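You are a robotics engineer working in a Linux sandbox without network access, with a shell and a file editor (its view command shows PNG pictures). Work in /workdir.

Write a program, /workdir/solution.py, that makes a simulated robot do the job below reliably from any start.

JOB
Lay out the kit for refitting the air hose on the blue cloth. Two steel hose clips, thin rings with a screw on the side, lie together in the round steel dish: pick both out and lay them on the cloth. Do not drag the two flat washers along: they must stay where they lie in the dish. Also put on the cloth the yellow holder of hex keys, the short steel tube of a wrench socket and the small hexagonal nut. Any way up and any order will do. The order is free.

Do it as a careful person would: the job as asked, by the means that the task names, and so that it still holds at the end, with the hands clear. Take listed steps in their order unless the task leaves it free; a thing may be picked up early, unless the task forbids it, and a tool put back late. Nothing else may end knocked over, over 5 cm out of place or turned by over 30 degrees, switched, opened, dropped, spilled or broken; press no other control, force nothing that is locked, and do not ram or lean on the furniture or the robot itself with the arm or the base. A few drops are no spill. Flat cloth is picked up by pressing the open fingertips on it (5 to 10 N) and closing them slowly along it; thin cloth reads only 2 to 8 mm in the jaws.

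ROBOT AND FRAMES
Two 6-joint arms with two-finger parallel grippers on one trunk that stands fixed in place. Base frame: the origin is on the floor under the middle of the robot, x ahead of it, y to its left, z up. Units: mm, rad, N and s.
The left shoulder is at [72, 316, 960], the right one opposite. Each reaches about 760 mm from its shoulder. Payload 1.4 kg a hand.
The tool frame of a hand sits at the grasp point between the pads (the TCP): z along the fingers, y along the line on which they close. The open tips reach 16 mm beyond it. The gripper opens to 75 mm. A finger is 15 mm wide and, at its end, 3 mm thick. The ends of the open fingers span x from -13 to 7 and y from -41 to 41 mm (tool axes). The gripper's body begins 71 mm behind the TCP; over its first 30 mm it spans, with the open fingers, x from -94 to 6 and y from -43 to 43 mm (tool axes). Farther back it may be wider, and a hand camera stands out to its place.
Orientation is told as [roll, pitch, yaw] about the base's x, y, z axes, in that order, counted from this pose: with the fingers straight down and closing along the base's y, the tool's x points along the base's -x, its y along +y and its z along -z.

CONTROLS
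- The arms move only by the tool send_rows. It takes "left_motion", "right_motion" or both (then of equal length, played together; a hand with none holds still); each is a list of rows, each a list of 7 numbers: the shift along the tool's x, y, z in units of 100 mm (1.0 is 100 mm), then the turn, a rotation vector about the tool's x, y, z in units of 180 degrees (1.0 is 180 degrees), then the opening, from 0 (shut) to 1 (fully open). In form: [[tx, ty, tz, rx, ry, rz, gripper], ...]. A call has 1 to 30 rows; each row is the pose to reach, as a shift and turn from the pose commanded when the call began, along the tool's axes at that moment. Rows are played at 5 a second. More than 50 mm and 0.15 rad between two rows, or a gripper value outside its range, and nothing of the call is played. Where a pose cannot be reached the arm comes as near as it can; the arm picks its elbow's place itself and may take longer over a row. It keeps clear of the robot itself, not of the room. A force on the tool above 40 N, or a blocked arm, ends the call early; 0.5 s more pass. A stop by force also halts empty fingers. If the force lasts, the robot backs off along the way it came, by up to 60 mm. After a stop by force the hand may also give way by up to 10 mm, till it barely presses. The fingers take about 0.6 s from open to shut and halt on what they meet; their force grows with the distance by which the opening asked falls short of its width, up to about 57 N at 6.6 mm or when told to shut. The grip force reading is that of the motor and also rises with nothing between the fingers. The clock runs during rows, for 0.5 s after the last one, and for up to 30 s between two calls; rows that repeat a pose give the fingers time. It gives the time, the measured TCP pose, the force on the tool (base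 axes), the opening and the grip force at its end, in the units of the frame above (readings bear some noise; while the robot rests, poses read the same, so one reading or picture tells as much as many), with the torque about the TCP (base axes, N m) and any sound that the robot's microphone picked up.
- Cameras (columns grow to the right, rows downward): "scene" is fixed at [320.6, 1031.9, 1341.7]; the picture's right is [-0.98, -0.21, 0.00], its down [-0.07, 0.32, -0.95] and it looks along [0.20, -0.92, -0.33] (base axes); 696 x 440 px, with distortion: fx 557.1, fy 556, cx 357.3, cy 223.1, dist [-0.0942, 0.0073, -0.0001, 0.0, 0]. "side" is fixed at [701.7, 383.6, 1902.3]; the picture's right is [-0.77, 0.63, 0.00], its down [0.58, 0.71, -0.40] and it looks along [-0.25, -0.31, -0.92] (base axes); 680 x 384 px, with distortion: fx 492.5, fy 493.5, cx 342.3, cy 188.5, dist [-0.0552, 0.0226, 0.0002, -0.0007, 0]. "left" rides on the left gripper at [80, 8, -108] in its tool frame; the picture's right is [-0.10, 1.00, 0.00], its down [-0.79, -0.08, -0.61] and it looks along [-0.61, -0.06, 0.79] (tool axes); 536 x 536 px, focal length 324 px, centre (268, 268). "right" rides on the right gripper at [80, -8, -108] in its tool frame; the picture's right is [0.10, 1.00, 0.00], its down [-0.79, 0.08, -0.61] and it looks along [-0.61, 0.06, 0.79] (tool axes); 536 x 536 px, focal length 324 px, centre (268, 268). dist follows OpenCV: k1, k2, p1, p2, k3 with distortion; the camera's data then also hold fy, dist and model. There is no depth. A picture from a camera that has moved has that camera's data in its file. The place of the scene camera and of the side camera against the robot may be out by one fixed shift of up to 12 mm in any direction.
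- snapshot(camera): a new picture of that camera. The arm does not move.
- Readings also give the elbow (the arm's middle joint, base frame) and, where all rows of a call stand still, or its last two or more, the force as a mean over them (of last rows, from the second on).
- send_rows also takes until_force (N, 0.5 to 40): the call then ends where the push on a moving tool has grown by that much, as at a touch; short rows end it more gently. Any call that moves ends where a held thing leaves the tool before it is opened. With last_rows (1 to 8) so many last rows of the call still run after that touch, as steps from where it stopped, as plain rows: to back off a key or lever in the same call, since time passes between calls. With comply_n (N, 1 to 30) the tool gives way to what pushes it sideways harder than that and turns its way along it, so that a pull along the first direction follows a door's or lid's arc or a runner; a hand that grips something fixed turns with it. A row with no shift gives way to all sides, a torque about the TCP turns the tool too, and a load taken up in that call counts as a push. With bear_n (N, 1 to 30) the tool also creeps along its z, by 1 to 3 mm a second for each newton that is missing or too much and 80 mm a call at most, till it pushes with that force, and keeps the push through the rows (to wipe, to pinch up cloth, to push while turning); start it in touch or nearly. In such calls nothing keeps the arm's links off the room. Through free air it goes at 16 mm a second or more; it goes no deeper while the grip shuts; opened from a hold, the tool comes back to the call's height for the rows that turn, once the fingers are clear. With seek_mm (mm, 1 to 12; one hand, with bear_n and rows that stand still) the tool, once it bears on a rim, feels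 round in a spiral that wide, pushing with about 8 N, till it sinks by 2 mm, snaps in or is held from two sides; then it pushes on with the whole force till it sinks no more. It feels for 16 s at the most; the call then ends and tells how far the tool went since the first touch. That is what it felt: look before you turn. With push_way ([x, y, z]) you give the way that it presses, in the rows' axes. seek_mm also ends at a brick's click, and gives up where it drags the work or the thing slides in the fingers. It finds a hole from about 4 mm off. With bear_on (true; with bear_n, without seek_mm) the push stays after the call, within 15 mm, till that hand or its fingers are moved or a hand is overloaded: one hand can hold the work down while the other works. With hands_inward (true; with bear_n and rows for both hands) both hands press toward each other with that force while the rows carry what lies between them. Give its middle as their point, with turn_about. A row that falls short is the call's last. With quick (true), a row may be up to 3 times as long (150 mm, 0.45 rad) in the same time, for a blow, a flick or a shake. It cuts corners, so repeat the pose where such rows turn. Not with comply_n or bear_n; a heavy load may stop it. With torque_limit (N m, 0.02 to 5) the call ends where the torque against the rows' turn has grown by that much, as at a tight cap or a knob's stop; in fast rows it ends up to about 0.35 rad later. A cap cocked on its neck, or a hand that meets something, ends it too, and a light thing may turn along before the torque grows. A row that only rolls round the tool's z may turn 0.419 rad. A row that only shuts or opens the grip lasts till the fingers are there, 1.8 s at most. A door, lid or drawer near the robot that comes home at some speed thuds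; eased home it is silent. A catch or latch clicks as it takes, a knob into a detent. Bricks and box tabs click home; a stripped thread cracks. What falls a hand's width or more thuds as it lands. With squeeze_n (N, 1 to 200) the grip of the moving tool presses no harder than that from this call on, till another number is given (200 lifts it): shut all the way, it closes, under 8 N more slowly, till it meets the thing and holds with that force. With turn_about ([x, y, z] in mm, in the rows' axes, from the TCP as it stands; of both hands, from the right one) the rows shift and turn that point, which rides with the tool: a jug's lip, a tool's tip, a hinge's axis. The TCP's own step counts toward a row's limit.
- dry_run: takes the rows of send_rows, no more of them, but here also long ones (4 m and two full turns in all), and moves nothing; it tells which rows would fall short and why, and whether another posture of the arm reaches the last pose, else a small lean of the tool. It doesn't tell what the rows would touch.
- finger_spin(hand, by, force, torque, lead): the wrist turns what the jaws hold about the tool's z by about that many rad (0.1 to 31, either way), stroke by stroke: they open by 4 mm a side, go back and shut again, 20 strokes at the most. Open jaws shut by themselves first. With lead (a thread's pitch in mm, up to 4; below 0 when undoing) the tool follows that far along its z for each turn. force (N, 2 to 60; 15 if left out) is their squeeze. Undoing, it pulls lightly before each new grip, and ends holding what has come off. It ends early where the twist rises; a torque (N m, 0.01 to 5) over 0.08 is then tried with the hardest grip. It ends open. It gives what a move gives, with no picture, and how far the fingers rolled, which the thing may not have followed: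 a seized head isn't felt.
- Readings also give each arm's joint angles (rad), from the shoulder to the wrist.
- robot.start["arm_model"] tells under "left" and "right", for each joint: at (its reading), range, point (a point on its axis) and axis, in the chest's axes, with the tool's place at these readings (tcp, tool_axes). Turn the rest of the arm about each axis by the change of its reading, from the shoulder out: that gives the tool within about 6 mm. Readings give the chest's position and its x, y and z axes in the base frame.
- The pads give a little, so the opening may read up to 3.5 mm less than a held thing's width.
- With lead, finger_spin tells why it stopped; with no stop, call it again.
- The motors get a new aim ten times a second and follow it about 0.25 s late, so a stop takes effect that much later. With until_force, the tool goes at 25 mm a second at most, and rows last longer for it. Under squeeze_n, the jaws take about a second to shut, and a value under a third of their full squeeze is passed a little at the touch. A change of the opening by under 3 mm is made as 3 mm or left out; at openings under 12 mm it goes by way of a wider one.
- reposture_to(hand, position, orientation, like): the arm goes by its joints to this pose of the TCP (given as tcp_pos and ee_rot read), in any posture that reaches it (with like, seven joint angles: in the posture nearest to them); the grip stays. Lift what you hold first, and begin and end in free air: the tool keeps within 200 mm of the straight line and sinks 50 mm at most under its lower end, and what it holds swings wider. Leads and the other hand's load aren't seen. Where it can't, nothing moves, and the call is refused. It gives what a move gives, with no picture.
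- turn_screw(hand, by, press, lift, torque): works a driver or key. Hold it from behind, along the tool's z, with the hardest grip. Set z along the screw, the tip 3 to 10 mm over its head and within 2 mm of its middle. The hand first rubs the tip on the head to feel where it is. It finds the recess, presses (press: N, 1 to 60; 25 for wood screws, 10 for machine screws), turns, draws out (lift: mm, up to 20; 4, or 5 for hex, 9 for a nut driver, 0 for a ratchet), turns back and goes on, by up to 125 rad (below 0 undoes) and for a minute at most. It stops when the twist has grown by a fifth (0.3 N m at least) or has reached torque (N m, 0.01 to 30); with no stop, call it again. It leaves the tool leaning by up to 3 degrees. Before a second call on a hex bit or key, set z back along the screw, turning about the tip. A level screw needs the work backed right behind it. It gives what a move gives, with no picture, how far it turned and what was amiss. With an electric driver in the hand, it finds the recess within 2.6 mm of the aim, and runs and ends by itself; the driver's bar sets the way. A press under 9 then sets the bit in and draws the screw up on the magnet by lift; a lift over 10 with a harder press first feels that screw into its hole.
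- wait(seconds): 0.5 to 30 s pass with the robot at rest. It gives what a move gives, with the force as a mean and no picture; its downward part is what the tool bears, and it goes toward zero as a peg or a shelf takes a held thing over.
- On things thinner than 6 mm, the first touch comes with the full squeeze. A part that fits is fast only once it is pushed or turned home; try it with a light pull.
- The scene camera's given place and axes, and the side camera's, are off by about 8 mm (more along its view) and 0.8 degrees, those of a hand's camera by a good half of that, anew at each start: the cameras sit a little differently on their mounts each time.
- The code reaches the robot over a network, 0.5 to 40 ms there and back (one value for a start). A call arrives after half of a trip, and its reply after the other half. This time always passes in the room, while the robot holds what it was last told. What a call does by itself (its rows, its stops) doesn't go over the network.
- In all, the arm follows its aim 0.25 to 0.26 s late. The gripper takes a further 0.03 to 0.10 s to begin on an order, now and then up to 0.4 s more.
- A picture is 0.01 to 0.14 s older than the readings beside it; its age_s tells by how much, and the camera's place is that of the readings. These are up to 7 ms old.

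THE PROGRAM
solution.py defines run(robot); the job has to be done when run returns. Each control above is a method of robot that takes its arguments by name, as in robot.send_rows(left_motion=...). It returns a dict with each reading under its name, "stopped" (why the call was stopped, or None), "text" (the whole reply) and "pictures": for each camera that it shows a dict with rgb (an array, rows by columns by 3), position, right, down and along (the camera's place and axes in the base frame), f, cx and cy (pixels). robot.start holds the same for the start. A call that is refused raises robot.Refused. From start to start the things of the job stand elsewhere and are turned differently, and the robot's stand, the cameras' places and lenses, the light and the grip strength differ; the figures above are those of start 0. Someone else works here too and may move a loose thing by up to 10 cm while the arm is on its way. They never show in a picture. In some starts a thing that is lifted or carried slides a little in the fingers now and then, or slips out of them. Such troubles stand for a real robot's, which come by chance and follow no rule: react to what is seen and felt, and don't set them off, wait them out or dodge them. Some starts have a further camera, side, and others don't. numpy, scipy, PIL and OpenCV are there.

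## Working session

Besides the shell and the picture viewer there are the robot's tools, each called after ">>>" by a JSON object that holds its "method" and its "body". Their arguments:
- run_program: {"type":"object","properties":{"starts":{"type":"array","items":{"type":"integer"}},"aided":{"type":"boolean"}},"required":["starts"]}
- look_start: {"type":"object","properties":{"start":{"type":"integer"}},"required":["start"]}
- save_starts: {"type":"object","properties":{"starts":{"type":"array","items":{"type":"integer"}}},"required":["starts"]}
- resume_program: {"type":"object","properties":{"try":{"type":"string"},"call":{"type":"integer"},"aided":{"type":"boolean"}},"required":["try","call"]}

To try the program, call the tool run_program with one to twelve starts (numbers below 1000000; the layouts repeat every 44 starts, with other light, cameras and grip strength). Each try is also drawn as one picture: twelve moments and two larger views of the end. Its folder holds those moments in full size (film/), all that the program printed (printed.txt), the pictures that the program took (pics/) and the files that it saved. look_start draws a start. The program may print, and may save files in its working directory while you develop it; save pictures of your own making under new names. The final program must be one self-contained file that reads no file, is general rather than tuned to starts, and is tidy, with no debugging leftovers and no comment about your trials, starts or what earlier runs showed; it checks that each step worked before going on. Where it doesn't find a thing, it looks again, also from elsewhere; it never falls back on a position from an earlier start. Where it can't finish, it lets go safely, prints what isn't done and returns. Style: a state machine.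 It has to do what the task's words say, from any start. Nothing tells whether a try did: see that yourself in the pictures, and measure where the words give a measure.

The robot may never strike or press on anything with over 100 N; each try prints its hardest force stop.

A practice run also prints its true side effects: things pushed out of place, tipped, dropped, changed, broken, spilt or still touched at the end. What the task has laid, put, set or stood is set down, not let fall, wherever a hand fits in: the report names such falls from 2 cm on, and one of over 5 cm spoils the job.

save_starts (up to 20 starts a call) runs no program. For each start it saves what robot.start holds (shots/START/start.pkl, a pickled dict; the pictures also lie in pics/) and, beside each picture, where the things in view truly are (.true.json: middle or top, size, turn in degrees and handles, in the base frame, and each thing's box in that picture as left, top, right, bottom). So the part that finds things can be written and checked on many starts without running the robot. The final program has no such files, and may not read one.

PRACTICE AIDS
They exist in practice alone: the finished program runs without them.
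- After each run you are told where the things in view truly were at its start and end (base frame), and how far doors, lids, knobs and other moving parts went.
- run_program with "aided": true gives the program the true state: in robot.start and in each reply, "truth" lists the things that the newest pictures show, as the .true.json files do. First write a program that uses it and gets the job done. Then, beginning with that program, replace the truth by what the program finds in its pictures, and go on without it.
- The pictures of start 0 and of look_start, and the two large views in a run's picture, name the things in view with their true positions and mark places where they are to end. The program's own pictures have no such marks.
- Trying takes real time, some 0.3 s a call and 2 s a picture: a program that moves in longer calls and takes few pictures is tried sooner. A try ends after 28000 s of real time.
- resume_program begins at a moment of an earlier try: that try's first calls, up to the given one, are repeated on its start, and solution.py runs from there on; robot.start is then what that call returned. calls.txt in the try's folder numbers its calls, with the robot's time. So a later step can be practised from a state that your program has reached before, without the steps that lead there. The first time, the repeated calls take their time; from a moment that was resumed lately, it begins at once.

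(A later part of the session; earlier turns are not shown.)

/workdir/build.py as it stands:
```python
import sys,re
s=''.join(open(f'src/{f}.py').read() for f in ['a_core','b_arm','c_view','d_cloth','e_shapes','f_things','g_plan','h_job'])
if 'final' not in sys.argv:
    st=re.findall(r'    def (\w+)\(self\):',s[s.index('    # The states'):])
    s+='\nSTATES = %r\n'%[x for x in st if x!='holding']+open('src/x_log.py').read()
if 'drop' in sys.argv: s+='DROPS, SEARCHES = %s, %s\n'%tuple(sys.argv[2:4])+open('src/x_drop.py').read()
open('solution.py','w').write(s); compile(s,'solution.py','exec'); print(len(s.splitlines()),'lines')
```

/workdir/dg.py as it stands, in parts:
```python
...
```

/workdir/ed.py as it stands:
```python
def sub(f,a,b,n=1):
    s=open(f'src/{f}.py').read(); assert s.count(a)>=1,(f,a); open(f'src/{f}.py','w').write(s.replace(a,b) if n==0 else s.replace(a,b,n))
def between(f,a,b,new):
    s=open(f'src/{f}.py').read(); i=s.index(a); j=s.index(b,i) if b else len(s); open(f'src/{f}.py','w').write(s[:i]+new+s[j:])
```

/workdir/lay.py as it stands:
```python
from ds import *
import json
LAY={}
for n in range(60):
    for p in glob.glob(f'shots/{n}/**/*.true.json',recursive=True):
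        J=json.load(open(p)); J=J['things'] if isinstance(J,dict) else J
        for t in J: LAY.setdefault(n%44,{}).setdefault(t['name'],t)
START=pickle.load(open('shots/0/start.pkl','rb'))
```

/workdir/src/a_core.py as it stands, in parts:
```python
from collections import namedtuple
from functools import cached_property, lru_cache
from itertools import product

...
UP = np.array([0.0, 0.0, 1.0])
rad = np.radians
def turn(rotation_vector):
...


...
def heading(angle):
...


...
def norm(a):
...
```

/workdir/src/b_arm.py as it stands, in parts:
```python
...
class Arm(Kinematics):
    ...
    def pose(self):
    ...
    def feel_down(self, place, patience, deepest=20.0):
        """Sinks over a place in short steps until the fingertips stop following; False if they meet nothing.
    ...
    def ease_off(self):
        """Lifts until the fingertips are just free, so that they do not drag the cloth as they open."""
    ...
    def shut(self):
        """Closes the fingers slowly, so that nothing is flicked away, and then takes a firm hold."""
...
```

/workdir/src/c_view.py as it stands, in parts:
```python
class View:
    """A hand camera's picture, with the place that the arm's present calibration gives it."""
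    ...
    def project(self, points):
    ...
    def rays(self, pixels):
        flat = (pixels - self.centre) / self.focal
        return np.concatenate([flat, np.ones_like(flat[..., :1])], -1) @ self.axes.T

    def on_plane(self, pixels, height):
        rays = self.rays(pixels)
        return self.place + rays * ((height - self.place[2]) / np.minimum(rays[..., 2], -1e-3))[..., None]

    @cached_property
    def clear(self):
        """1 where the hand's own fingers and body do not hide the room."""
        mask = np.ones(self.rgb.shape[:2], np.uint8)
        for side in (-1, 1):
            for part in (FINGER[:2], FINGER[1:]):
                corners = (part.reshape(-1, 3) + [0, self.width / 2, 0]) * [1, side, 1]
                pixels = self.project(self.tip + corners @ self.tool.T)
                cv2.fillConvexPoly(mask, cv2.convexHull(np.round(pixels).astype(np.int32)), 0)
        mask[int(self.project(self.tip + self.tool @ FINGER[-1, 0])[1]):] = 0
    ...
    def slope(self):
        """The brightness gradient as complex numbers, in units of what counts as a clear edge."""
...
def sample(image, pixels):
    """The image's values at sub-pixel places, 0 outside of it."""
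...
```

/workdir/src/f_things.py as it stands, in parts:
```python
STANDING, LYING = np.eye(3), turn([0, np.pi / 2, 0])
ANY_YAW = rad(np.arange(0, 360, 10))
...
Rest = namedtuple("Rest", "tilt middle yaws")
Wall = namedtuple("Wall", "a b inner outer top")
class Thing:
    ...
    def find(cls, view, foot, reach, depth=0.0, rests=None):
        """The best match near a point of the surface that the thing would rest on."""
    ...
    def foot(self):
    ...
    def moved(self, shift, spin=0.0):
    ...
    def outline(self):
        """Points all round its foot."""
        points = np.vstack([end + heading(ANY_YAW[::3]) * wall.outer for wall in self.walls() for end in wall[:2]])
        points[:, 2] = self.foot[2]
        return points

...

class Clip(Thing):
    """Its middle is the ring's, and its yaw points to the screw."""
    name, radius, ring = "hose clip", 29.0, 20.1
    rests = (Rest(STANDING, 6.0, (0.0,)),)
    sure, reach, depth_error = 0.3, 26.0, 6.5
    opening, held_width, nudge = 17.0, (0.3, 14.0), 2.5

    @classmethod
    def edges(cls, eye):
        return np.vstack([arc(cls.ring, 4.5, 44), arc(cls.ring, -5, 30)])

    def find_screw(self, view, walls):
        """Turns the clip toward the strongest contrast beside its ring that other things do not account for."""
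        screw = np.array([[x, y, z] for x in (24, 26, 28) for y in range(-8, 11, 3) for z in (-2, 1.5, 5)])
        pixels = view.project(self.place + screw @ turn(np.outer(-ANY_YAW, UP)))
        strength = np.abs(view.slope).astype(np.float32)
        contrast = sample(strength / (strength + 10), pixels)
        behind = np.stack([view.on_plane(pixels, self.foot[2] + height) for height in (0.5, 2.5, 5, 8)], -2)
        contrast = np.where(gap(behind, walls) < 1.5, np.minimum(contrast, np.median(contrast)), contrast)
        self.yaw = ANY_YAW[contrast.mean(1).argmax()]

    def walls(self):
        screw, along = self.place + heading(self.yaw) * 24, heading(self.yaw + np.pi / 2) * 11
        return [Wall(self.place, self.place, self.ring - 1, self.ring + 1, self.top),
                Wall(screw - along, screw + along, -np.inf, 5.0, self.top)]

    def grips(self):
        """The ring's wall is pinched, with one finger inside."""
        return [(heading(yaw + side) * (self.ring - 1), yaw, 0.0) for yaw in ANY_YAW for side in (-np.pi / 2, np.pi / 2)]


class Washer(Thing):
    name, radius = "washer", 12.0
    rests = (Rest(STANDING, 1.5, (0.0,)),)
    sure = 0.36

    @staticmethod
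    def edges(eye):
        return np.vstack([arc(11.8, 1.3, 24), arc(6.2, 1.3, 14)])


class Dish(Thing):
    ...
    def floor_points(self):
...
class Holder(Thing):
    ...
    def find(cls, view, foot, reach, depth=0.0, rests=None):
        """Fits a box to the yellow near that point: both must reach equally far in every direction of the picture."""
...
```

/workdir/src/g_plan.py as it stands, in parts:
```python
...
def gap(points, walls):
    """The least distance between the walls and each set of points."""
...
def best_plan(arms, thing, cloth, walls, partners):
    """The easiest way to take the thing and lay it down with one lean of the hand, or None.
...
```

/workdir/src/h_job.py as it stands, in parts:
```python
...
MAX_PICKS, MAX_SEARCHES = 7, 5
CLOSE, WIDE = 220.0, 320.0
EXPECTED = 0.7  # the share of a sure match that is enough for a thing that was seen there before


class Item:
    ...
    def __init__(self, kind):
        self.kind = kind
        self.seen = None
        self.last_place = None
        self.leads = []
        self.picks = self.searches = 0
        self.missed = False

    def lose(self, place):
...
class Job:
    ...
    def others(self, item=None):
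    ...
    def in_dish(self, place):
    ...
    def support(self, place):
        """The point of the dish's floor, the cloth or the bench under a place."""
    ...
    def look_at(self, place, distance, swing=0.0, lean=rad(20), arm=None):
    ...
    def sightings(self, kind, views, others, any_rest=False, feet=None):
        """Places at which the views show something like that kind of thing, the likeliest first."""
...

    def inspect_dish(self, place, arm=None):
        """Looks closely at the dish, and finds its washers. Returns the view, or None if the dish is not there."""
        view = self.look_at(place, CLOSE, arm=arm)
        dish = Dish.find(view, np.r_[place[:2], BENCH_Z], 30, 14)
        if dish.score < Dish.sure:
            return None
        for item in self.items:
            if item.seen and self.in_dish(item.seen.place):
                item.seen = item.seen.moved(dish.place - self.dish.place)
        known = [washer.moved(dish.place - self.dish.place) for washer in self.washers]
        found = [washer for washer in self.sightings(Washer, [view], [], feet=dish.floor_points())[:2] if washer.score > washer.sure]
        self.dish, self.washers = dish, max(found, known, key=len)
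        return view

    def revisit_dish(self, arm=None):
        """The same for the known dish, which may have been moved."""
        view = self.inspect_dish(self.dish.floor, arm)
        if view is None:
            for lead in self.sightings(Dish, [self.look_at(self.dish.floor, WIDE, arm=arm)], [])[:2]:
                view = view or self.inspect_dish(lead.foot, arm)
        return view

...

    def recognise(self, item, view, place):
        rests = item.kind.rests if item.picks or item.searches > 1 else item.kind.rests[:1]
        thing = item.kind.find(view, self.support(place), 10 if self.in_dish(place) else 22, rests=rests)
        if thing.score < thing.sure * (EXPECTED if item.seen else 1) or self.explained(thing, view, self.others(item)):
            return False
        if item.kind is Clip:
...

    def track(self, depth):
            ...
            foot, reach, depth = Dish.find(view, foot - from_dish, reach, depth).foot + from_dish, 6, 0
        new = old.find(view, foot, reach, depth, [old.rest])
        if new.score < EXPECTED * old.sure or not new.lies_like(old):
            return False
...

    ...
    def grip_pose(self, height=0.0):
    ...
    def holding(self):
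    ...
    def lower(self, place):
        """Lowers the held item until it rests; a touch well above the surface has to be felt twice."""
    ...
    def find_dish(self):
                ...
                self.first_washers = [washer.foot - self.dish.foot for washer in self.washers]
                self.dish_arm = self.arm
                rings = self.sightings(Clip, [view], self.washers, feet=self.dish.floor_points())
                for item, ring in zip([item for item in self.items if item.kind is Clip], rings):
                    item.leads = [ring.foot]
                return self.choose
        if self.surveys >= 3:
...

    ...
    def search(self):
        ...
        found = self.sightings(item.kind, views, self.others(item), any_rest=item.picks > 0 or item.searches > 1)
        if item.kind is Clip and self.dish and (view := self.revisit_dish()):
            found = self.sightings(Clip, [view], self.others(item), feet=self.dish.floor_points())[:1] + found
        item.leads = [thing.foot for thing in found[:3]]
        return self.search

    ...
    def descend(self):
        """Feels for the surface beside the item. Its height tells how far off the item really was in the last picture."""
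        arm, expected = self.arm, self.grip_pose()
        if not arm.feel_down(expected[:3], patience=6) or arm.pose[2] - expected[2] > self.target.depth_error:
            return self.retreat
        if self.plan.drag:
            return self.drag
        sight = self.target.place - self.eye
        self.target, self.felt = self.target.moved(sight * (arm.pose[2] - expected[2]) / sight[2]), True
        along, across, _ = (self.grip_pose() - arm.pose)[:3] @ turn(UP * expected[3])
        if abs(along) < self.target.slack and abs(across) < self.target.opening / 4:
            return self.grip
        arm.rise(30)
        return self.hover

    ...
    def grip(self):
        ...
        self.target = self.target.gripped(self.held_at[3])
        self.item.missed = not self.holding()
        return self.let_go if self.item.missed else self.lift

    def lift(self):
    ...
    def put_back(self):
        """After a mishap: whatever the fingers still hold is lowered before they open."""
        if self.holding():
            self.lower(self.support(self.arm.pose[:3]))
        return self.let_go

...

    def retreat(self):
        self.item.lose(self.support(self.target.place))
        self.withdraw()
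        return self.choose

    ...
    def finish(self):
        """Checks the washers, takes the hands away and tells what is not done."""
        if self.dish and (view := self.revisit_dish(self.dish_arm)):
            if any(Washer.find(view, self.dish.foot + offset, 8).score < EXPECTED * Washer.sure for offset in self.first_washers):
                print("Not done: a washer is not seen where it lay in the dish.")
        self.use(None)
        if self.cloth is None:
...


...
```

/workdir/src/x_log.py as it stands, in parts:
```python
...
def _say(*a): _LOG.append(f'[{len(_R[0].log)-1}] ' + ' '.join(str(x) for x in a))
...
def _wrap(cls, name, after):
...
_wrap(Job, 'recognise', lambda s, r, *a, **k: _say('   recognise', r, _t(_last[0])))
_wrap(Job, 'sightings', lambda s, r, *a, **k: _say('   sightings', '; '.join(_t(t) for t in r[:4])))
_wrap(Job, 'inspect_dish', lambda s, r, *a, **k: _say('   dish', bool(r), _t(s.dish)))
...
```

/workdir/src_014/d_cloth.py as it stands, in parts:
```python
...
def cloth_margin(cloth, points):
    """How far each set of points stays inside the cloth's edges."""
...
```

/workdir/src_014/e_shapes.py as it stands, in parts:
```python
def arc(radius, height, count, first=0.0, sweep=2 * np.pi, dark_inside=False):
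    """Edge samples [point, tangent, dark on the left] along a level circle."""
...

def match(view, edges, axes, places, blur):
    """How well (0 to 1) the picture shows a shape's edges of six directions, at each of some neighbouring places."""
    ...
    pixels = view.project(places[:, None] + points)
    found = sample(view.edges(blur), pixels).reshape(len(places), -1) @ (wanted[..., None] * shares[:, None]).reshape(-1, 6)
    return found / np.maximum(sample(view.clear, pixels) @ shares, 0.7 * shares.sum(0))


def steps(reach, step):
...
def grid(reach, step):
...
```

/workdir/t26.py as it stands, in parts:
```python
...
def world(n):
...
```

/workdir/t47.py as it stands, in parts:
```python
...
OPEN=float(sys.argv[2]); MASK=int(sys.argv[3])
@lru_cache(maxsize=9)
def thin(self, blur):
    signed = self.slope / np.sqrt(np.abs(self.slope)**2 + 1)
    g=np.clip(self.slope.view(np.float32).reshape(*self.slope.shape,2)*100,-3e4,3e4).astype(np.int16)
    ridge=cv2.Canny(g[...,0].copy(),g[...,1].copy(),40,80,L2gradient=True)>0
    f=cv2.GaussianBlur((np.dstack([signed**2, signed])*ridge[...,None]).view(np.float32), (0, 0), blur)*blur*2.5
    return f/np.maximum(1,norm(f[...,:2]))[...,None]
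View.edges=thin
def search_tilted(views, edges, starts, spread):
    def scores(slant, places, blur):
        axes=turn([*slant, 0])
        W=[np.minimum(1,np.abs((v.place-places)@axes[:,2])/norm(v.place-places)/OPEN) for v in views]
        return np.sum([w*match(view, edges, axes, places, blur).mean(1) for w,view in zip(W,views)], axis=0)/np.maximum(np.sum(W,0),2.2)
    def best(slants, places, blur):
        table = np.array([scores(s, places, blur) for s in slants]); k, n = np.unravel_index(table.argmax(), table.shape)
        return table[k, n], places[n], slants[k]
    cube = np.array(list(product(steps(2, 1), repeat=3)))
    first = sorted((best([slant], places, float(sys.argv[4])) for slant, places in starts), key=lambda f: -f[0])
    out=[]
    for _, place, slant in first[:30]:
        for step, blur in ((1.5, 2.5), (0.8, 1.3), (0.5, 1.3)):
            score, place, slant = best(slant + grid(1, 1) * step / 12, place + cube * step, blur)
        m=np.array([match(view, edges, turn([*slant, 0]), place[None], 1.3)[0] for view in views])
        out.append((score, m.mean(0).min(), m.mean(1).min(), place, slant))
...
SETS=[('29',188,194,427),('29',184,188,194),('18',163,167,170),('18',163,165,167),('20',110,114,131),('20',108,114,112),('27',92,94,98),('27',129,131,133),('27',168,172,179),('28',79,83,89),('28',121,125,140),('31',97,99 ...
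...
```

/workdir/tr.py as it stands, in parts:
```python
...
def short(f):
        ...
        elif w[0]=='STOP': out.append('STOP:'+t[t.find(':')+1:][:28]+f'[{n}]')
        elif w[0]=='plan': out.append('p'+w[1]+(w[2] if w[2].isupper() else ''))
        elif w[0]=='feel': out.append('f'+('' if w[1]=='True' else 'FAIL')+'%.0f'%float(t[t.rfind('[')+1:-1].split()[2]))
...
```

```bash
cd /workdir; cp -r src src_016; python3 - <<'E'
from ed import *
sub('a_core','from collections import namedtuple\n','from collections import namedtuple\nfrom copy import copy\n')
between('c_view','    @lru_cache(maxsize=9)','    @cached_property\n    def busy','''    @lru_cache(maxsize=9)
    def edges(self, blur, thin=False):
        """Per pixel: the edge's direction without sign (doubled angle) and with sign. Thin edges leave out shading."""
        signed = self.slope / np.sqrt(np.abs(self.slope)**2 + 1)
        field = np.dstack([signed**2, signed]).view(np.float32)
        if not thin:
            return cv2.GaussianBlur(field, (0, 0), blur)
        ridges = cv2.Canny(*(np.int16(100 * part) for part in (self.slope.real, self.slope.imag)), 40, 80, L2gradient=True)
        field = cv2.GaussianBlur(field * (ridges[..., None] > 0), (0, 0), blur) * 2.5 * blur
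        return field / np.maximum(1, norm(field[..., :2]))[..., None]

    def without(self, things, shift=0.0):
        """A copy of the view, from a place corrected by shift, that is blind to the edges of those things."""
        view = copy(self)
        view.place, view.clear = self.place + shift, self.clear.copy()
        for thing in things:
            points = thing.place + thing.edges(view.place - thing.place)[:, :3] @ thing.rest.tilt.T
            pieces = np.stack([points[:-1], points[1:]], 1)[norm(np.diff(points, axis=0)) < 8]
            cv2.polylines(view.clear, np.round(view.project(pieces)).astype(np.int32), False, 0, 4)
        view.slope = self.slope * view.clear
        return view

''')
sub('e_shapes','def match(view, edges, axes, places, blur):','def match(view, edges, axes, places, blur, thin=False):')
sub('e_shapes','view.edges(blur)','view.edges(blur, thin)')
open('src/e_shapes.py','a').write('''

def search_leaning(views, edges, feet):
    """Score, place and tilt of the ring that best fits all the views, as it stands or leans on one of the feet."""
    def best(slants, places, blur):
        table = []
        for tilt in turn(np.c_[slants, np.zeros(len(slants))]):
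            facing = np.array([np.minimum(1, np.abs((v.place - places) @ tilt[:, 2]) / norm(v.place - places) / 0.4) for v in views])
            found = np.array([match(view, edges, tilt, places, blur, True).mean(1) for view in views])
            table.append((facing * found).sum(0) / np.maximum(facing.sum(0), 2.2))
        k, n = np.unravel_index(np.argmax(table), (len(slants), len(places)))
        return table[k][n], places[n], slants[k]

    def refined(guess):
        for step, blur in ((1.5, 3.0), (0.8, 1.3), (0.5, 1.3)):
            guess = best(guess[2] + grid(1, 1) * step / 12, guess[1] + np.array(list(product(steps(2, 1), repeat=3))) * step, blur)
        return guess

    reach, guesses = norm(edges(UP)[:, :2]).max(), []
    for slant in grid(rad(90), rad(18)):
        if norm(slant) < rad(95):
            heights = reach * np.sin(norm(slant)) + 5 * np.cos(norm(slant)) + np.array([1, 5, 9])
            for part in np.array_split(feet, 3):
                guesses.append(best(slant[None], np.vstack([part + UP * height for height in heights]), 3.0))
    score, place, slant = max(map(refined, sorted(guesses, key=lambda guess: -guess[0])[:40]), key=lambda guess: guess[0])
    return score, place, slant
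''')
between('f_things','class Clip(Thing):','class Washer','''class Clip(Thing):
    """Its middle is the ring's, and its yaw points to the screw. One that has fallen may lean or stand on edge."""
    name, radius, ring = "hose clip", 29.0, 20.1
    rests = (Rest(STANDING, 6.0, (0.0,)),)
    sure, reach, depth_error = 0.3, 26.0, 6.5
    held_width, nudge = (0.3, 14.0), 2.5

    @classmethod
    def edges(cls, eye):
        return np.vstack([arc(cls.ring, 4.5, 44), arc(cls.ring, -5, 30)])

    @classmethod
    def find_leaning(cls, views, feet):
        """The best match of any tilt. Till its screw is seen, that is taken to be on the low side."""
        score, place, slant = search_leaning(views, lambda eye: cls.edges(eye)[::2], feet)
        if norm(slant) < rad(10):
            return cls(score, place, 0.0, cls.rests[0])
        rest = Rest(turn([*slant, 0]), place[2] - feet[norm(feet - place).argmin(), 2], (0.0,))
        return cls(score, place, np.arctan2(-slant[0], slant[1]), rest)

    @property
    def steepness(self):
        return norm(self.rest.tilt[:2, 2])

    @property
    def opening(self):
        return 17.0 + 15.0 * self.steepness

    def around(self, angle):
        """Directions in the ring's plane."""
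        return heading(angle) @ self.rest.tilt.T

    def find_screw(self, view, walls):
        """Turns the clip toward the strongest contrast beside its ring that other things do not account for."""
        screw = np.array([[x, y, z] for x in (24, 26, 28) for y in range(-8, 11, 3) for z in (-2, 1.5, 5)])
        pixels = view.project(self.place + screw @ turn(np.outer(-ANY_YAW, UP)) @ self.rest.tilt.T)
        strength = np.abs(view.slope)
        contrast = sample(strength / (strength + 10), pixels)
        behind = np.stack([view.on_plane(pixels, self.foot[2] + height) for height in (0.5, 2.5, 5, 8)], -2)
        contrast = np.where(gap(behind, walls) < 1.5, np.minimum(contrast, np.median(contrast)), contrast)
        self.yaw = ANY_YAW[contrast.mean(1).argmax()]

    def walls(self):
        middle, along = self.place + self.around(self.yaw) * 24, self.around(self.yaw + np.pi / 2) * 11
        screw = Wall(middle - along, middle + along, -np.inf, 5.0, middle[2] + abs(along[2]) + 6)
        if self.upright:
            return [Wall(self.place, self.place, self.ring - 1, self.ring + 1, self.top), screw]
        across = self.rest.tilt[:, 2] * 5
        band = [Wall(point - across, point + across, -np.inf, 1.0, point[2] + abs(across[2]))
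                for point in self.place + self.around(ANY_YAW) * self.ring]
        return [Wall(self.place, self.place, -np.inf, self.ring + 1, self.top), screw, *band]

    def grips(self):
        """The ring's wall is pinched, with one finger inside; a leaning ring also by its edges, or high up."""
        if self.upright:
            return [(heading(yaw + side) * (self.ring - 1), yaw, 0.0) for yaw in ANY_YAW for side in (-np.pi / 2, np.pi / 2)]
        grips = []
        for angle, half, skew in product(ANY_YAW[::2], (0, np.pi), steps(30, 15)):
            point, tangent = self.around(angle) * self.ring, self.around(angle + np.pi / 2 + half)
            yaw, cost = np.arctan2(tangent[1], tangent[0]) + rad(skew), (skew / 15)**2 + 6 * tangent[2]**2
            grips.append((point * [1, 1, 0], yaw, cost))
            if (height := point[2] + self.rest.middle - 11) > 8:
                grips.append((np.r_[point[:2], height], yaw, cost + 3))
        return grips


''')
sub('f_things','for wall in self.walls() for end in wall[:2]','for wall in self.walls()[:2] for end in wall[:2]')
sub('h_job','        self.missed = False\n','        self.missed = self.upset = False\n')
between('h_job','    def inspect_dish(self, place','        dish = Dish.find','''    def inspect_dish(self, place, arm=None, swing=0.0):
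        """Looks closely at the dish, and finds its washers. Returns the view, or None if the dish is not there."""
        view = self.look_at(place, CLOSE, swing, arm=arm)
''')
between('h_job','    def revisit_dish','    def recognise','''    def revisit_dish(self, arm=None, swing=0.0):
        """The same for the known dish, which may have been moved."""
        view = self.inspect_dish(self.dish.floor, arm, swing)
        if view is None:
            for lead in self.sightings(Dish, [self.look_at(self.dish.floor, WIDE, arm=arm)], [])[:2]:
                view = view or self.inspect_dish(lead.foot, arm, swing)
        return view

    def confirm(self, item, place, arm=None):
        """Looks closely at a place, and notes the item as seen if it is there."""
        may_lean = item.kind is Clip and item.upset
        if not self.in_dish(place):
            found = self.recognise(item, self.look_at(place, CLOSE, arm=arm), place)
            return found or may_lean and self.study(item, place, arm)
        if may_lean:
            return self.study(item, place, arm)
        offset = place - self.dish.floor
        view = self.revisit_dish(arm)
        return view is not None and self.recognise(item, view, self.dish.floor + offset)

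    def study(self, item, place, arm):
        """Looks from three sides for the clips in the dish or near a place, however they lean."""
        if inside := self.in_dish(place):
            looks = [(view, self.dish.place) for swing in SIDES if (view := self.revisit_dish(arm, swing))]
            views = [view.without([self.dish, *self.washers], self.dish.place - seen_at) for view, seen_at in looks]
            place, reach = self.dish.floor, self.dish.floor_radius
        else:
            views, reach = [self.look_at(place, CLOSE, swing, arm=arm) for swing in SIDES], 45.0
        feet = np.array([self.support(place + [x, y, 0]) for x, y in grid(reach, 4) if np.hypot(x, y) < reach])
        clips = [other for other in self.items if other.kind is Clip and (
            other is item or other.seen and norm((other.seen.place - place)[:2]) < reach + 20 * (not inside))]
        rings = []
        while len(views) > 1 and len(rings) < len(clips):
            ring = Clip.find_leaning([view.without(rings) for view in views], feet)
            if ring.score < LEANING_SURE:
                break
            rings.append(ring)
        if len(rings) < len(clips):
            clips.remove(item)
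        for clip, ring in zip(clips, sorted(rings, key=lambda ring: -ring.top)):
            clip.seen, clip.upset = ring, not ring.upright
        for clip in clips[:len(rings)]:
            if clip.seen.steepness < 0.7:
                clip.seen.find_screw(views[-1], self.walls(clip))
        return item in clips

''')
sub('h_job','CLOSE, WIDE = 220.0, 320.0\n','CLOSE, WIDE = 220.0, 320.0\nSIDES = (-0.8, 0.8, 0.0)\nLEANING_SURE = 0.32\n')
sub('h_job','''        new = old.find(view, foot, reach, depth, [old.rest])
''','''        leaning = isinstance(old, Clip) and not old.upright
        new = old.moved(foot - old.foot) if leaning else old.find(view, foot, reach, depth, [old.rest])
''')
sub('h_job','''        if item.kind is Clip and self.dish and (view := self.revisit_dish()):
            found = self.sightings(Clip, [view], self.others(item), feet=self.dish.floor_points())[:1] + found
        item.leads = [thing.foot for thing in found[:3]]
''','''        item.leads, item.upset = [thing.foot for thing in found[:3] if not self.in_dish(thing.foot)], True
        if item.kind is Clip and self.dish:
            item.leads.insert(sum(thing.score > 1.3 * thing.sure for thing in found[:1]), self.dish.floor)
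''')
between('h_job','''        arm, expected = self.arm, self.grip_pose()''','''        along, across, _''','''        arm, expected = self.arm, self.grip_pose()
        aloft = self.plan.grip.offset[2] > 0 and not self.plan.drag
        touched = arm.feel_down(expected[:3], patience=6, deepest=0 if aloft else 20)
        if not (touched or aloft) or arm.pose[2] - expected[2] > self.target.depth_error:
            return self.retreat
        if self.plan.drag:
            return self.drag
        if not aloft:
            sight = self.target.place - self.eye
            self.target, self.felt = self.target.moved(sight * (arm.pose[2] - expected[2]) / sight[2]), True
''')
sub('h_job','''        arm = self.arm
        arm.shut()
''','''        arm = self.arm
        if cloth_margin(self.cloth, arm.pose[None]) > -self.target.opening / 2:
            arm.ease_off()
        arm.shut()
''')
sub('h_job','''        self.item.missed = not self.holding()
''','''        self.item.missed = not self.holding()
        self.item.upset |= self.item.missed
''')
sub('h_job','''        if self.holding():
            self.lower(self.support''','''        self.item.upset = True
        if self.holding():
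            self.lower(self.support''')
sub('h_job','''    def retreat(self):
''','''    def retreat(self):
        self.item.upset = True
''')
sub('h_job','''        if self.dish and (view := self.revisit_dish(self.dish_arm)):
            if any(Washer.find(view, self.dish.foot + offset, 8).score < EXPECTED * Washer.sure for offset in self.first_washers):
                print("Not done: a washer is not seen where it lay in the dish.")
''','''        unseen = self.first_washers
        for swing in reversed(SIDES):
            if unseen and (view := self.revisit_dish(self.dish_arm, swing)):
                unseen = [at for at in unseen if Washer.find(view, self.dish.foot + at, 8).score < 0.8 * Washer.sure]
        if unseen:
            print("Not done: a washer is not seen where it lay in the dish.")
''')
sub('x_log',"_wrap(Job, 'sightings'","""def _leaning(c, views, feet, f=Clip.find_leaning):
    r = f(views, feet); _say('   leaning', f's{r.score:.2f}', r.place, 'tilt', round(np.degrees(np.arccos(r.rest.tilt[2, 2]))), 'y', round(np.degrees(r.yaw))); return r
Clip.find_leaning = classmethod(_leaning)
_wrap(Job, 'sightings'""")
s=open('tr.py').read()
s=s.replace("        elif w[0]=='plan'","        elif w[0]=='leaning': out.append(f'LEAN{w[1][2:]}t{w[-3]}[{n}]')\n        elif w[0]=='DROP': out.append('DROP')\n        elif w[0]=='plan'")
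open('tr.py','w').write(s)
E
cat > t48.py <<'E'
from t47 import D,IX,SETS
from dg import *
import time
from multiprocessing import Pool
from t26 import A,world
def w(S):
    E=[IX[S[0],i] for i in S[1:]]; d0=Dish(1,E[0][3].place,0,Dish.rests[0]); t0=time.time()
    vs=[]
    for e in E:
        v=View.__new__(View); v.__dict__=dict(e[2].__dict__); vs.append(v.without([d0],d0.place-e[3].place))
    feet=np.array([d0.floor+[x,y,0] for x,y in grid(62,4) if np.hypot(x,y)<62]); R=[]; C=E[0][4]
    for k in range(len(C)+1): R.append(Clip.find_leaning([v.without(R) for v in vs],feet))
    t=time.time()-t0; cloth,fixed,it=world(29); sh=d0.place-fixed[0].place
    top=max(R[:len(C)],key=lambda r:r.top); walls=[w for o in [f.moved(sh) for f in fixed]+[r for r in R[:len(C)] if r is not top] for w in o.walls()]
    p=best_plan(A,top,cloth,walls,A)
    return f"{S} {[c[1] for c in C]} "+' '.join(f"[{r.score:.2f} t{np.degrees(np.arccos(r.rest.tilt[2,2])):.0f} e{min(norm((r.place-c[0])) for c in C):.0f}]" for r in R)+f' {t:.0f}s {time.time()-t0-t:.0f}s '+(f'{p.arm.side} {p.cost:.0f} {p.grip.offset} {np.degrees(p.grip[1:3])}' if p else 'NONE')
if __name__=='__main__': print('\n'.join(Pool(2).map(w,SETS)))
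E
python3 t48.py 1 0.4 0 3
```

```text
[array([ 60.1, 300.1, 960. ]), array([  60.1, -299.9,  960. ])]multiprocessing.pool.RemoteTraceback: 
"""
Traceback (most recent call last):
  File "/workdir/t48.py", line 12, in w
    for k in range(len(C)+1): R.append(Clip.find_leaning([v.without(R) for v in vs],feet))
                                       ~~~~~~~~~~~~~~~~~^^^^^^^^^^^^^^^^^^^^^^^^^^^^^^^^^
  File "<string>", line 126, in find_leaning
  File "<string>", line 89, in search_leaning
  File "<string>", line 74, in best
  File "<string>", line 35, in match
TypeError: thin() takes 2 positional arguments but 3 were given
"""

The above exception was the direct cause of the following exception:

Traceback (most recent call last):
  File "/workdir/t48.py", line 17, in <module>
    if __name__=='__main__': print('\n'.join(Pool(2).map(w,SETS)))
                                             ~~~~~~~~~~~^^^^^^^^
TypeError: thin() takes 2 positional arguments but 3 were given
```

```bash
cd /workdir; sed -i 's/^View.edges=thin$//' t47.py; python3 t48.py 1 0.4 0 3 2>&1 | tail -14
```

```text
[array([ 60.1, 300.1, 960. ]), array([  60.1, -299.9,  960. ])]
('29', 188, 194, 427) [91] [0.36 t88 e4] [0.28 t15 e66] 6s 1s right 11 [-3.   1.1 29.2] [15.4 41. ]
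('29', 184, 188, 194) [91] [0.27 t58 e43] [0.30 t47 e18] 6s 1s right 13 [ 8.4 -9.6 30.5] [63.9 38. ]
('18', 163, 167, 170) [59] [0.47 t55 e4] [0.29 t57 e83] 6s 1s right 9 [  3.6 -10.3  24.2] [11.7 35. ]
('18', 163, 165, 167) [59] [0.28 t105 e5] [0.27 t61 e82] 6s 1s right 11 [ 2.2 -4.6 32.1] [ 6.8 35. ]
('20', 110, 114, 131) [0, 91] [0.46 t89 e4] [0.43 t0 e4] [0.29 t82 e59] 9s 1s right 13 [-2.5 -0.5 29.5] [ 4.3 35. ]
('20', 108, 114, 112) [0, 91] [0.50 t91 e4] [0.43 t0 e8] [0.31 t62 e7] 9s 2s right 13 [-0.   2.  31.5] [-9.8 41. ]
('27', 92, 94, 98) [0, 165] [0.55 t16 e7] [0.47 t0 e5] [0.28 t91 e38] 9s 1s right 11 [-13.3  14.9   0. ] [51.1 35. ]
('27', 129, 131, 133) [6, 91] [0.50 t91 e6] [0.55 t0 e4] [0.32 t42 e18] 9s 1s right 14 [ 1.9 -0.7 31.5] [72.4 44. ]
('27', 168, 172, 179) [23, 3] [0.59 t0 e5] [0.48 t33 e11] [0.38 t0 e7] 9s 1s right 10 [-12.   10.7  18.1] [45.7 32. ]
('28', 79, 83, 89) [0, 165] [0.57 t17 e4] [0.41 t51 e9] [0.37 t0 e5] 9s 1s NONE
('28', 121, 125, 140) [0, 69] [0.47 t0 e4] [0.43 t66 e3] [0.35 t35 e38] 9s 1s right 10 [ 2.7 -9.6 35.2] [12.7 35. ]
('31', 97, 99, 103) [0, 91] [0.35 t0 e7] [0.33 t93 e9] [0.32 t39 e12] 9s 2s right 11 [ 0.1 -1.  30.3] [ 2.6 35. ]
('31', 135, 139, 146) [0, 91] [0.41 t0 e4] [0.38 t43 e40] [0.36 t70 e24] 9s 1s right 12 [-7.2 16.  29.1] [ 1.4 32. ]
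```

```bash
cd /workdir; python3 -c "
from lay import *
print({n:int(LAY[n]['shop cloth']['centre'][1]) for n in sorted(LAY) if n<44})"; python3 build.py drop 4 4
```

```text
{0: 100, 1: -200, 2: -200, 3: -200, 4: -150, 5: 100, 6: 100, 7: 0, 8: -300, 9: -200, 10: 0, 11: 100, 12: 100, 13: -200, 14: 100, 15: -200, 16: -150, 17: -150, 18: -200, 19: 0, 20: -200, 21: -250, 23: -200, 24: -200, 25: -100, 26: 100, 27: -200, 28: -200, 29: -200, 30: 200, 31: -200, 32: -200, 34: 100, 35: -200, 36: -200, 37: -150, 38: -250, 39: 50, 40: -300, 41: -200, 42: -250, 43: -200}
1520 lines
```

>>> {"method": "run_program", "body": {"starts": [34,35,36,38,40,41], "aided": true}}

```text
start 34: the program ran to its end; ended at 422 s after 313 calls; force stops 0; side effects: none; picture: runs/017_start34/film.png
truly, at the start (base frame, mm): hose clip middle [550.0, 280.0, 900.0], turned -90.0 degrees; shop cloth middle [600.0, 100.0, 881.0], its own corners [[491.0, 188.0, 881.0], [513.0, -9.0, 881.0], [710.0, 11.0, 883.0], [689.0, 210.0, 881.0]], 100% lying open; hose clip middle [550.0, 322.0, 900.0], turned -90.0 degrees; nut middle [428.0, 182.0, 884.0], turned -112.0 degrees; socket middle [430.0, 223.0, 894.0], turned -36.0 degrees; hex key set middle [460.0, -177.0, 894.0], turned -2.0 degrees; washer middle [590.0, 300.0, 895.0], turned -90.0 degrees; washer middle [510.0, 290.0, 895.0], turned -90.0 degrees; cross-head screwdriver middle [642.0, -268.0, 893.0], turned -82.0 degrees; lid middle [530.0, -220.0, 537.0], turned -80.0 degrees; steel parts dish middle [550.0, 300.0, 901.0], turned -90.0 degrees; torch middle [720.0, -280.0, 902.0], turned -78.0 degrees; data key middle [681.0, 600.0, 907.0], slid to -0.0 (shut 0.0, open 2.0)
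truly, at the end (base frame, mm): hose clip middle [564.0, 74.0, 887.0], turned -114.0 degrees; shop cloth middle [601.0, 100.0, 881.0], its own corners [[491.0, 187.0, 881.0], [515.0, -10.0, 881.0], [712.0, 12.0, 883.0], [689.0, 210.0, 881.0]], 100% lying open; hose clip middle [558.0, 141.0, 885.0], turned 104.0 degrees; nut middle [428.0, 182.0, 884.0], turned -112.0 degrees; socket middle [430.0, 223.0, 894.0], turned -36.0 degrees; hex key set middle [460.0, -177.0, 894.0], turned -2.0 degrees; washer middle [591.0, 298.0, 895.0], turned -91.0 degrees; washer middle [511.0, 290.0, 895.0], turned -91.0 degrees; steel parts dish middle [551.0, 299.0, 901.0], turned -91.0 degrees; cross-head screwdriver middle [642.0, -268.0, 893.0], turned -82.0 degrees; data key middle [681.0, 600.0, 907.0], slid to -0.0 (shut 0.0, open 2.0)
truly, parts that move: data key slides from 0 (shut) to 2 (open) mm: -0 at the start, -0 to -0 on the way, -0 at the end; erase key slides from 0 (shut) to 2 (open) mm: -0 at the start, -0 to -0 on the way, -0 at the end; read key slides from 0 (shut) to 2 (open) mm: -0 at the start, -0 to -0 on the way, -0 at the end

start 35: the program ran to its end; ended at 571 s after 498 calls; force stops 0; side effects: none; picture: runs/017_start35/film.png
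truly, at the start (base frame, mm): hose clip middle [550.0, -20.0, 900.0], turned -90.0 degrees; shop cloth middle [600.0, -200.0, 881.0], its own corners [[491.0, -112.0, 881.0], [513.0, -309.0, 881.0], [710.0, -289.0, 883.0], [689.0, -90.0, 881.0]], 100% lying open; hose clip middle [550.0, 22.0, 900.0], turned -90.0 degrees; nut middle [477.0, 122.0, 884.0], turned 76.0 degrees; socket middle [423.0, -145.0, 894.0], turned 108.0 degrees; hex key set middle [580.0, -356.0, 894.0], turned 147.0 degrees; washer middle [590.0, 0.0, 895.0], turned -90.0 degrees; washer middle [510.0, -10.0, 895.0], turned -90.0 degrees; steel parts dish middle [550.0, 0.0, 901.0], turned -90.0 degrees; data key middle [681.0, 300.0, 907.0], slid to -0.0 (shut 0.0, open 2.0); read key middle [711.0, 317.0, 907.0], slid to -0.0 (shut 0.0, open 2.0); erase key middle [711.0, 283.0, 907.0], slid to -0.0 (shut 0.0, open 2.0); fault code reader middle [723.0, 300.0, 891.0], turned -90.0 degrees
truly, at the end (base frame, mm): hose clip middle [575.0, -28.0, 900.0], turned -105.0 degrees; shop cloth middle [601.0, -200.0, 881.0], its own corners [[492.0, -111.0, 881.0], [512.0, -308.0, 881.0], [710.0, -289.0, 883.0], [690.0, -91.0, 881.0]], 100% lying open; hose clip middle [543.0, -173.0, 885.0], turned -143.0 degrees; nut middle [477.0, 122.0, 884.0], turned 76.0 degrees; socket middle [423.0, -145.0, 894.0], turned 108.0 degrees; hex key set middle [580.0, -356.0, 894.0], turned 147.0 degrees; washer middle [591.0, 1.0, 895.0], turned -89.0 degrees; washer middle [510.0, -10.0, 895.0], turned -90.0 degrees; steel parts dish middle [550.0, 0.0, 901.0], turned -90.0 degrees; data key middle [681.0, 300.0, 907.0], slid to -0.0 (shut 0.0, open 2.0); erase key middle [711.0, 283.0, 907.0], slid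 to -0.0 (shut 0.0, open 2.0); fault code reader middle [723.0, 300.0, 891.0], turned -90.0 degrees; read key middle [711.0, 317.0, 907.0], slid to -0.0 (shut 0.0, open 2.0)
truly, parts that move: data key slides from 0 (shut) to 2 (open) mm: -0 at the start, -0 to -0 on the way, -0 at the end; read key slides from 0 (shut) to 2 (open) mm: -0 at the start, -0 to -0 on the way, -0 at the end; erase key slides from 0 (shut) to 2 (open) mm: -0 at the start, -0 to -0 on the way, -0 at the end
) < 0), 'out', way_out(self.item.seen, self.walls(self.item)), 'grip', self.plan.grip.offset, np.degrees(self.plan.grip[1:]), 'spot', _p(self.plan.spot))
                                                                                                                                                                                          ~~~~~~~^^^^^^^^^^^^^^^^^^^^^^^^^^^^^^^^^^^^^^^
  File "solution.py", line 914, in way_out
    return thing.nudge * ways[gap(thing.outline() + 5 * ways[:, None], walls).argmax()]
           ^^^^^^^^^^^
AttributeError: 'NoneType' object has no attribute 'nudge'

start 36: the program ran to its end; ended at 391 s after 367 calls; force stops 0; side effects: hose clip was dropped, not set down; picture: runs/017_start36/film.png
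truly, at the start (base frame, mm): hose clip middle [550.0, -20.0, 900.0], turned -90.0 degrees; shop cloth middle [600.0, -200.0, 881.0], its own corners [[491.0, -112.0, 881.0], [513.0, -309.0, 881.0], [710.0, -289.0, 883.0], [689.0, -90.0, 881.0]], 100% lying open; hose clip middle [550.0, 22.0, 900.0], turned -90.0 degrees; nut middle [445.0, -18.0, 884.0], turned 45.0 degrees; socket middle [351.0, -185.0, 894.0], turned 175.0 degrees; hex key set middle [509.0, -411.0, 894.0], turned -28.0 degrees; washer middle [590.0, 0.0, 895.0], turned -90.0 degrees; washer middle [510.0, -10.0, 895.0], turned -90.0 degrees; steel parts dish middle [550.0, 0.0, 901.0], turned -90.0 degrees; data key middle [681.0, 300.0, 907.0], slid to -0.0 (shut 0.0, open 2.0); erase key middle [711.0, 283.0, 907.0], slid to -0.0 (shut 0.0, open 2.0); read key middle [711.0, 317.0, 907.0], slid to -0.0 (shut 0.0, open 2.0); fault code reader middle [723.0, 300.0, 891.0], turned -90.0 degrees
truly, at the end (base frame, mm): hose clip middle [505.0, -88.0, 886.0], turned 65.0 degrees; shop cloth middle [601.0, -200.0, 881.0], its own corners [[493.0, -111.0, 881.0], [513.0, -308.0, 881.0], [710.0, -289.0, 883.0], [691.0, -91.0, 881.0]], 100% lying open; hose clip middle [551.0, -153.0, 887.0], turned 126.0 degrees; nut middle [445.0, -18.0, 884.0], turned 45.0 degrees; socket middle [351.0, -185.0, 894.0], turned 175.0 degrees; hex key set middle [509.0, -411.0, 894.0], turned -28.0 degrees; washer middle [590.0, 0.0, 895.0], turned -90.0 degrees; washer middle [510.0, -10.0, 895.0], turned -90.0 degrees; cross-head screwdriver middle [642.0, -568.0, 893.0], turned -82.0 degrees
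truly, parts that move: data key slides from 0 (shut) to 2 (open) mm: -0 at the start, -0 to -0 on the way, -0 at the end; erase key slides from 0 (shut) to 2 (open) mm: -0 at the start, -0 to -0 on the way, -0 at the end; read key slides from 0 (shut) to 2 (open) mm: -0 at the start, -0 to -0 on the way, -0 at the end
Not done: a hose clip is not on the cloth.

start 38: the program ran to its end; ended at 375 s after 343 calls; force stops 0; side effects: none; picture: runs/017_start38/film.png
truly, at the start (base frame, mm): hose clip middle [550.0, -70.0, 900.0], turned -90.0 degrees; shop cloth middle [600.0, -250.0, 881.0], its own corners [[491.0, -162.0, 881.0], [513.0, -359.0, 881.0], [710.0, -339.0, 883.0], [689.0, -140.0, 881.0]], 100% lying open; hose clip middle [550.0, -28.0, 900.0], turned -90.0 degrees; nut middle [358.0, 69.0, 884.0], turned -45.0 degrees; socket middle [364.0, -261.0, 894.0], turned -81.0 degrees; hex key set middle [599.0, -422.0, 894.0], turned 163.0 degrees; washer middle [590.0, -50.0, 895.0], turned -90.0 degrees; washer middle [510.0, -60.0, 895.0], turned -90.0 degrees; steel parts dish middle [550.0, -50.0, 901.0], turned -90.0 degrees; data key middle [681.0, 250.0, 907.0], slid to -0.0 (shut 0.0, open 2.0); erase key middle [711.0, 233.0, 907.0], slid to -0.0 (shut 0.0, open 2.0); read key middle [711.0, 267.0, 907.0], slid to -0.0 (shut 0.0, open 2.0); fault code reader middle [723.0, 250.0, 891.0], turned -90.0 degrees
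truly, at the end (base frame, mm): hose clip middle [599.0, -210.0, 885.0], turned 116.0 degrees; shop cloth middle [600.0, -250.0, 881.0], its own corners [[491.0, -161.0, 881.0], [512.0, -358.0, 881.0], [710.0, -339.0, 883.0], [689.0, -140.0, 881.0]], 100% lying open; hose clip middle [508.0, -221.0, 887.0], turned -78.0 degrees; nut middle [358.0, 69.0, 884.0], turned -45.0 degrees; socket middle [364.0, -261.0, 894.0], turned -81.0 degrees; hex key set middle [599.0, -422.0, 894.0], turned 163.0 degrees; washer middle [590.0, -50.0, 895.0], turned -90.0 degrees; washer middle [510.0, -60.0, 895.0], turned -90.0 degrees; cross-head screwdriver middle [642.0, -618.0, 893.0], turned -82.0 degrees
truly, parts that move: data key slides from 0 (shut) to 2 (open) mm: -0 at the start, -0 to -0 on the way, -0 at the end; erase key slides from 0 (shut) to 2 (open) mm: -0 at the start, -0 to -0 on the way, -0 at the end; read key slides from 0 (shut) to 2 (open) mm: -0 at the start, -0 to -0 on the way, -0 at the end
Not done: a hose clip is not on the cloth.

start 40: the program ran to its end; ended at 144 s after 117 calls; force stops 0; side effects: hose clip was let fall 4 cm into its place; hose clip was let fall 3 cm into its place; picture: runs/017_start40/film.png
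truly, at the start (base frame, mm): hose clip middle [550.0, -120.0, 900.0], turned -90.0 degrees; shop cloth middle [600.0, -300.0, 881.0], its own corners [[491.0, -212.0, 881.0], [513.0, -409.0, 881.0], [710.0, -389.0, 883.0], [689.0, -190.0, 881.0]], 100% lying open; hose clip middle [550.0, -78.0, 900.0], turned -90.0 degrees; nut middle [408.0, 20.0, 884.0], turned -40.0 degrees; socket middle [428.0, -149.0, 894.0], turned -112.0 degrees; hex key set middle [512.0, -541.0, 894.0], turned -173.0 degrees; washer middle [590.0, -100.0, 895.0], turned -90.0 degrees; washer middle [510.0, -110.0, 895.0], turned -90.0 degrees; steel parts dish middle [550.0, -100.0, 901.0], turned -90.0 degrees; data key middle [681.0, 200.0, 907.0], slid to -0.0 (shut 0.0, open 2.0); read key middle [711.0, 217.0, 907.0], slid to -0.0 (shut 0.0, open 2.0); erase key middle [711.0, 183.0, 907.0], slid to -0.0 (shut 0.0, open 2.0); fault code reader middle [723.0, 200.0, 891.0], turned -90.0 degrees
truly, at the end (base frame, mm): hose clip middle [554.0, -137.0, 900.0], turned -79.0 degrees; shop cloth middle [600.0, -300.0, 881.0], its own corners [[491.0, -212.0, 881.0], [513.0, -409.0, 881.0], [710.0, -389.0, 883.0], [689.0, -190.0, 881.0]], 100% lying open; hose clip middle [556.0, -141.0, 911.0], turned -68.0 degrees; nut middle [408.0, 20.0, 884.0], turned -40.0 degrees; socket middle [428.0, -149.0, 894.0], turned -112.0 degrees; hex key set middle [512.0, -541.0, 894.0], turned -173.0 degrees; washer middle [590.0, -100.0, 895.0], turned -90.0 degrees; washer middle [510.0, -110.0, 895.0], turned -90.0 degrees; steel parts dish middle [550.0, -100.0, 901.0], turned -90.0 degrees; data key middle [681.0, 200.0, 907.0], slid to -0.0 (shut 0.0, open 2.0); erase key middle [711.0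, 183.0, 907.0], slid to -0.0 (shut 0.0, open 2.0); fault code reader middle [723.0, 200.0, 891.0], turned -90.0 degrees; read key middle [711.0, 217.0, 907.0], slid to -0.0 (shut 0.0, open 2.0)
truly, parts that move: data key slides from 0 (shut) to 2 (open) mm: -0 at the start, -0 to -0 on the way, -0 at the end; read key slides from 0 (shut) to 2 (open) mm: -0 at the start, -0 to -0 on the way, -0 at the end; erase key slides from 0 (shut) to 2 (open) mm: -0 at the start, -0 to -0 on the way, -0 at the end
) < 0), 'out', way_out(self.item.seen, self.walls(self.item)), 'grip', self.plan.grip.offset, np.degrees(self.plan.grip[1:]), 'spot', _p(self.plan.spot))
                                                                                                                                                                                          ~~~~~~~^^^^^^^^^^^^^^^^^^^^^^^^^^^^^^^^^^^^^^^
  File "solution.py", line 914, in way_out
    return thing.nudge * ways[gap(thing.outline() + 5 * ways[:, None], walls).argmax()]
           ^^^^^^^^^^^
AttributeError: 'NoneType' object has no attribute 'nudge'

start 41: the program ran to its end; ended at 443 s after 298 calls; force stops 0; side effects: hose clip was dropped, not set down; hose clip was let fall 7 cm into its place; picture: runs/017_start41/film.png
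truly, at the start (base frame, mm): hose clip middle [550.0, -20.0, 900.0], turned -90.0 degrees; shop cloth middle [600.0, -200.0, 881.0], its own corners [[491.0, -112.0, 881.0], [513.0, -309.0, 881.0], [710.0, -289.0, 883.0], [689.0, -90.0, 881.0]], 100% lying open; hose clip middle [550.0, 22.0, 900.0], turned -90.0 degrees; nut middle [411.0, 46.0, 884.0], turned -52.0 degrees; socket middle [410.0, -4.0, 894.0], turned -84.0 degrees; hex key set middle [623.0, -350.0, 894.0], turned -171.0 degrees; washer middle [590.0, 0.0, 895.0], turned -90.0 degrees; washer middle [510.0, -10.0, 895.0], turned -90.0 degrees; steel parts dish middle [550.0, 0.0, 901.0], turned -90.0 degrees; data key middle [681.0, 300.0, 907.0], slid to -0.0 (shut 0.0, open 2.0); erase key middle [711.0, 283.0, 907.0], slid to -0.0 (shut 0.0, open 2.0); read key middle [711.0, 317.0, 907.0], slid to -0.0 (shut 0.0, open 2.0); fault code reader middle [723.0, 300.0, 891.0], turned -90.0 degrees
truly, at the end (base frame, mm): hose clip middle [571.0, 5.0, 900.0], turned -95.0 degrees; shop cloth middle [600.0, -200.0, 881.0], its own corners [[491.0, -112.0, 881.0], [513.0, -309.0, 881.0], [710.0, -289.0, 883.0], [689.0, -90.0, 881.0]], 100% lying open; hose clip middle [544.0, -28.0, 899.0], turned 167.0 degrees; nut middle [411.0, 46.0, 884.0], turned -52.0 degrees; socket middle [410.0, -4.0, 894.0], turned -84.0 degrees; hex key set middle [623.0, -350.0, 894.0], turned -171.0 degrees; washer middle [596.0, 30.0, 895.0], turned -113.0 degrees; washer middle [513.0, -6.0, 895.0], turned -82.0 degrees; steel parts dish middle [552.0, 6.0, 901.0], turned -90.0 degrees; data key middle [681.0, 300.0, 907.0], slid to -0.0 (shut 0.0, open 2.0); erase key middle [711.0, 283.0, 907.0], slid to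 -0.0 (shut 0.0, open 2.0); fault code reader middle [723.0, 300.0, 891.0], turned -90.0 degrees; read key middle [711.0, 317.0, 907.0], slid to -0.0 (shut 0.0, open 2.0)
truly, parts that move: data key slides from 0 (shut) to 2 (open) mm: -0 at the start, -0 to -0 on the way, -0 at the end; erase key slides from 0 (shut) to 2 (open) mm: -0 at the start, -0 to -0 on the way, -0 at the end; read key slides from 0 (shut) to 2 (open) mm: -0 at the start, -0 to -0 on the way, -0 at the end
) < 0), 'out', way_out(self.item.seen, self.walls(self.item)), 'grip', self.plan.grip.offset, np.degrees(self.plan.grip[1:]), 'spot', _p(self.plan.spot))
                                                                                                                                                                                          ~~~~~~~^^^^^^^^^^^^^^^^^^^^^^^^^^^^^^^^^^^^^^^
  File "solution.py", line 914, in way_out
    return thing.nudge * ways[gap(thing.outline() + 5 * ways[:, None], walls).argmax()]
           ^^^^^^^^^^^
AttributeError: 'NoneType' object has no attribute 'nudge'
```

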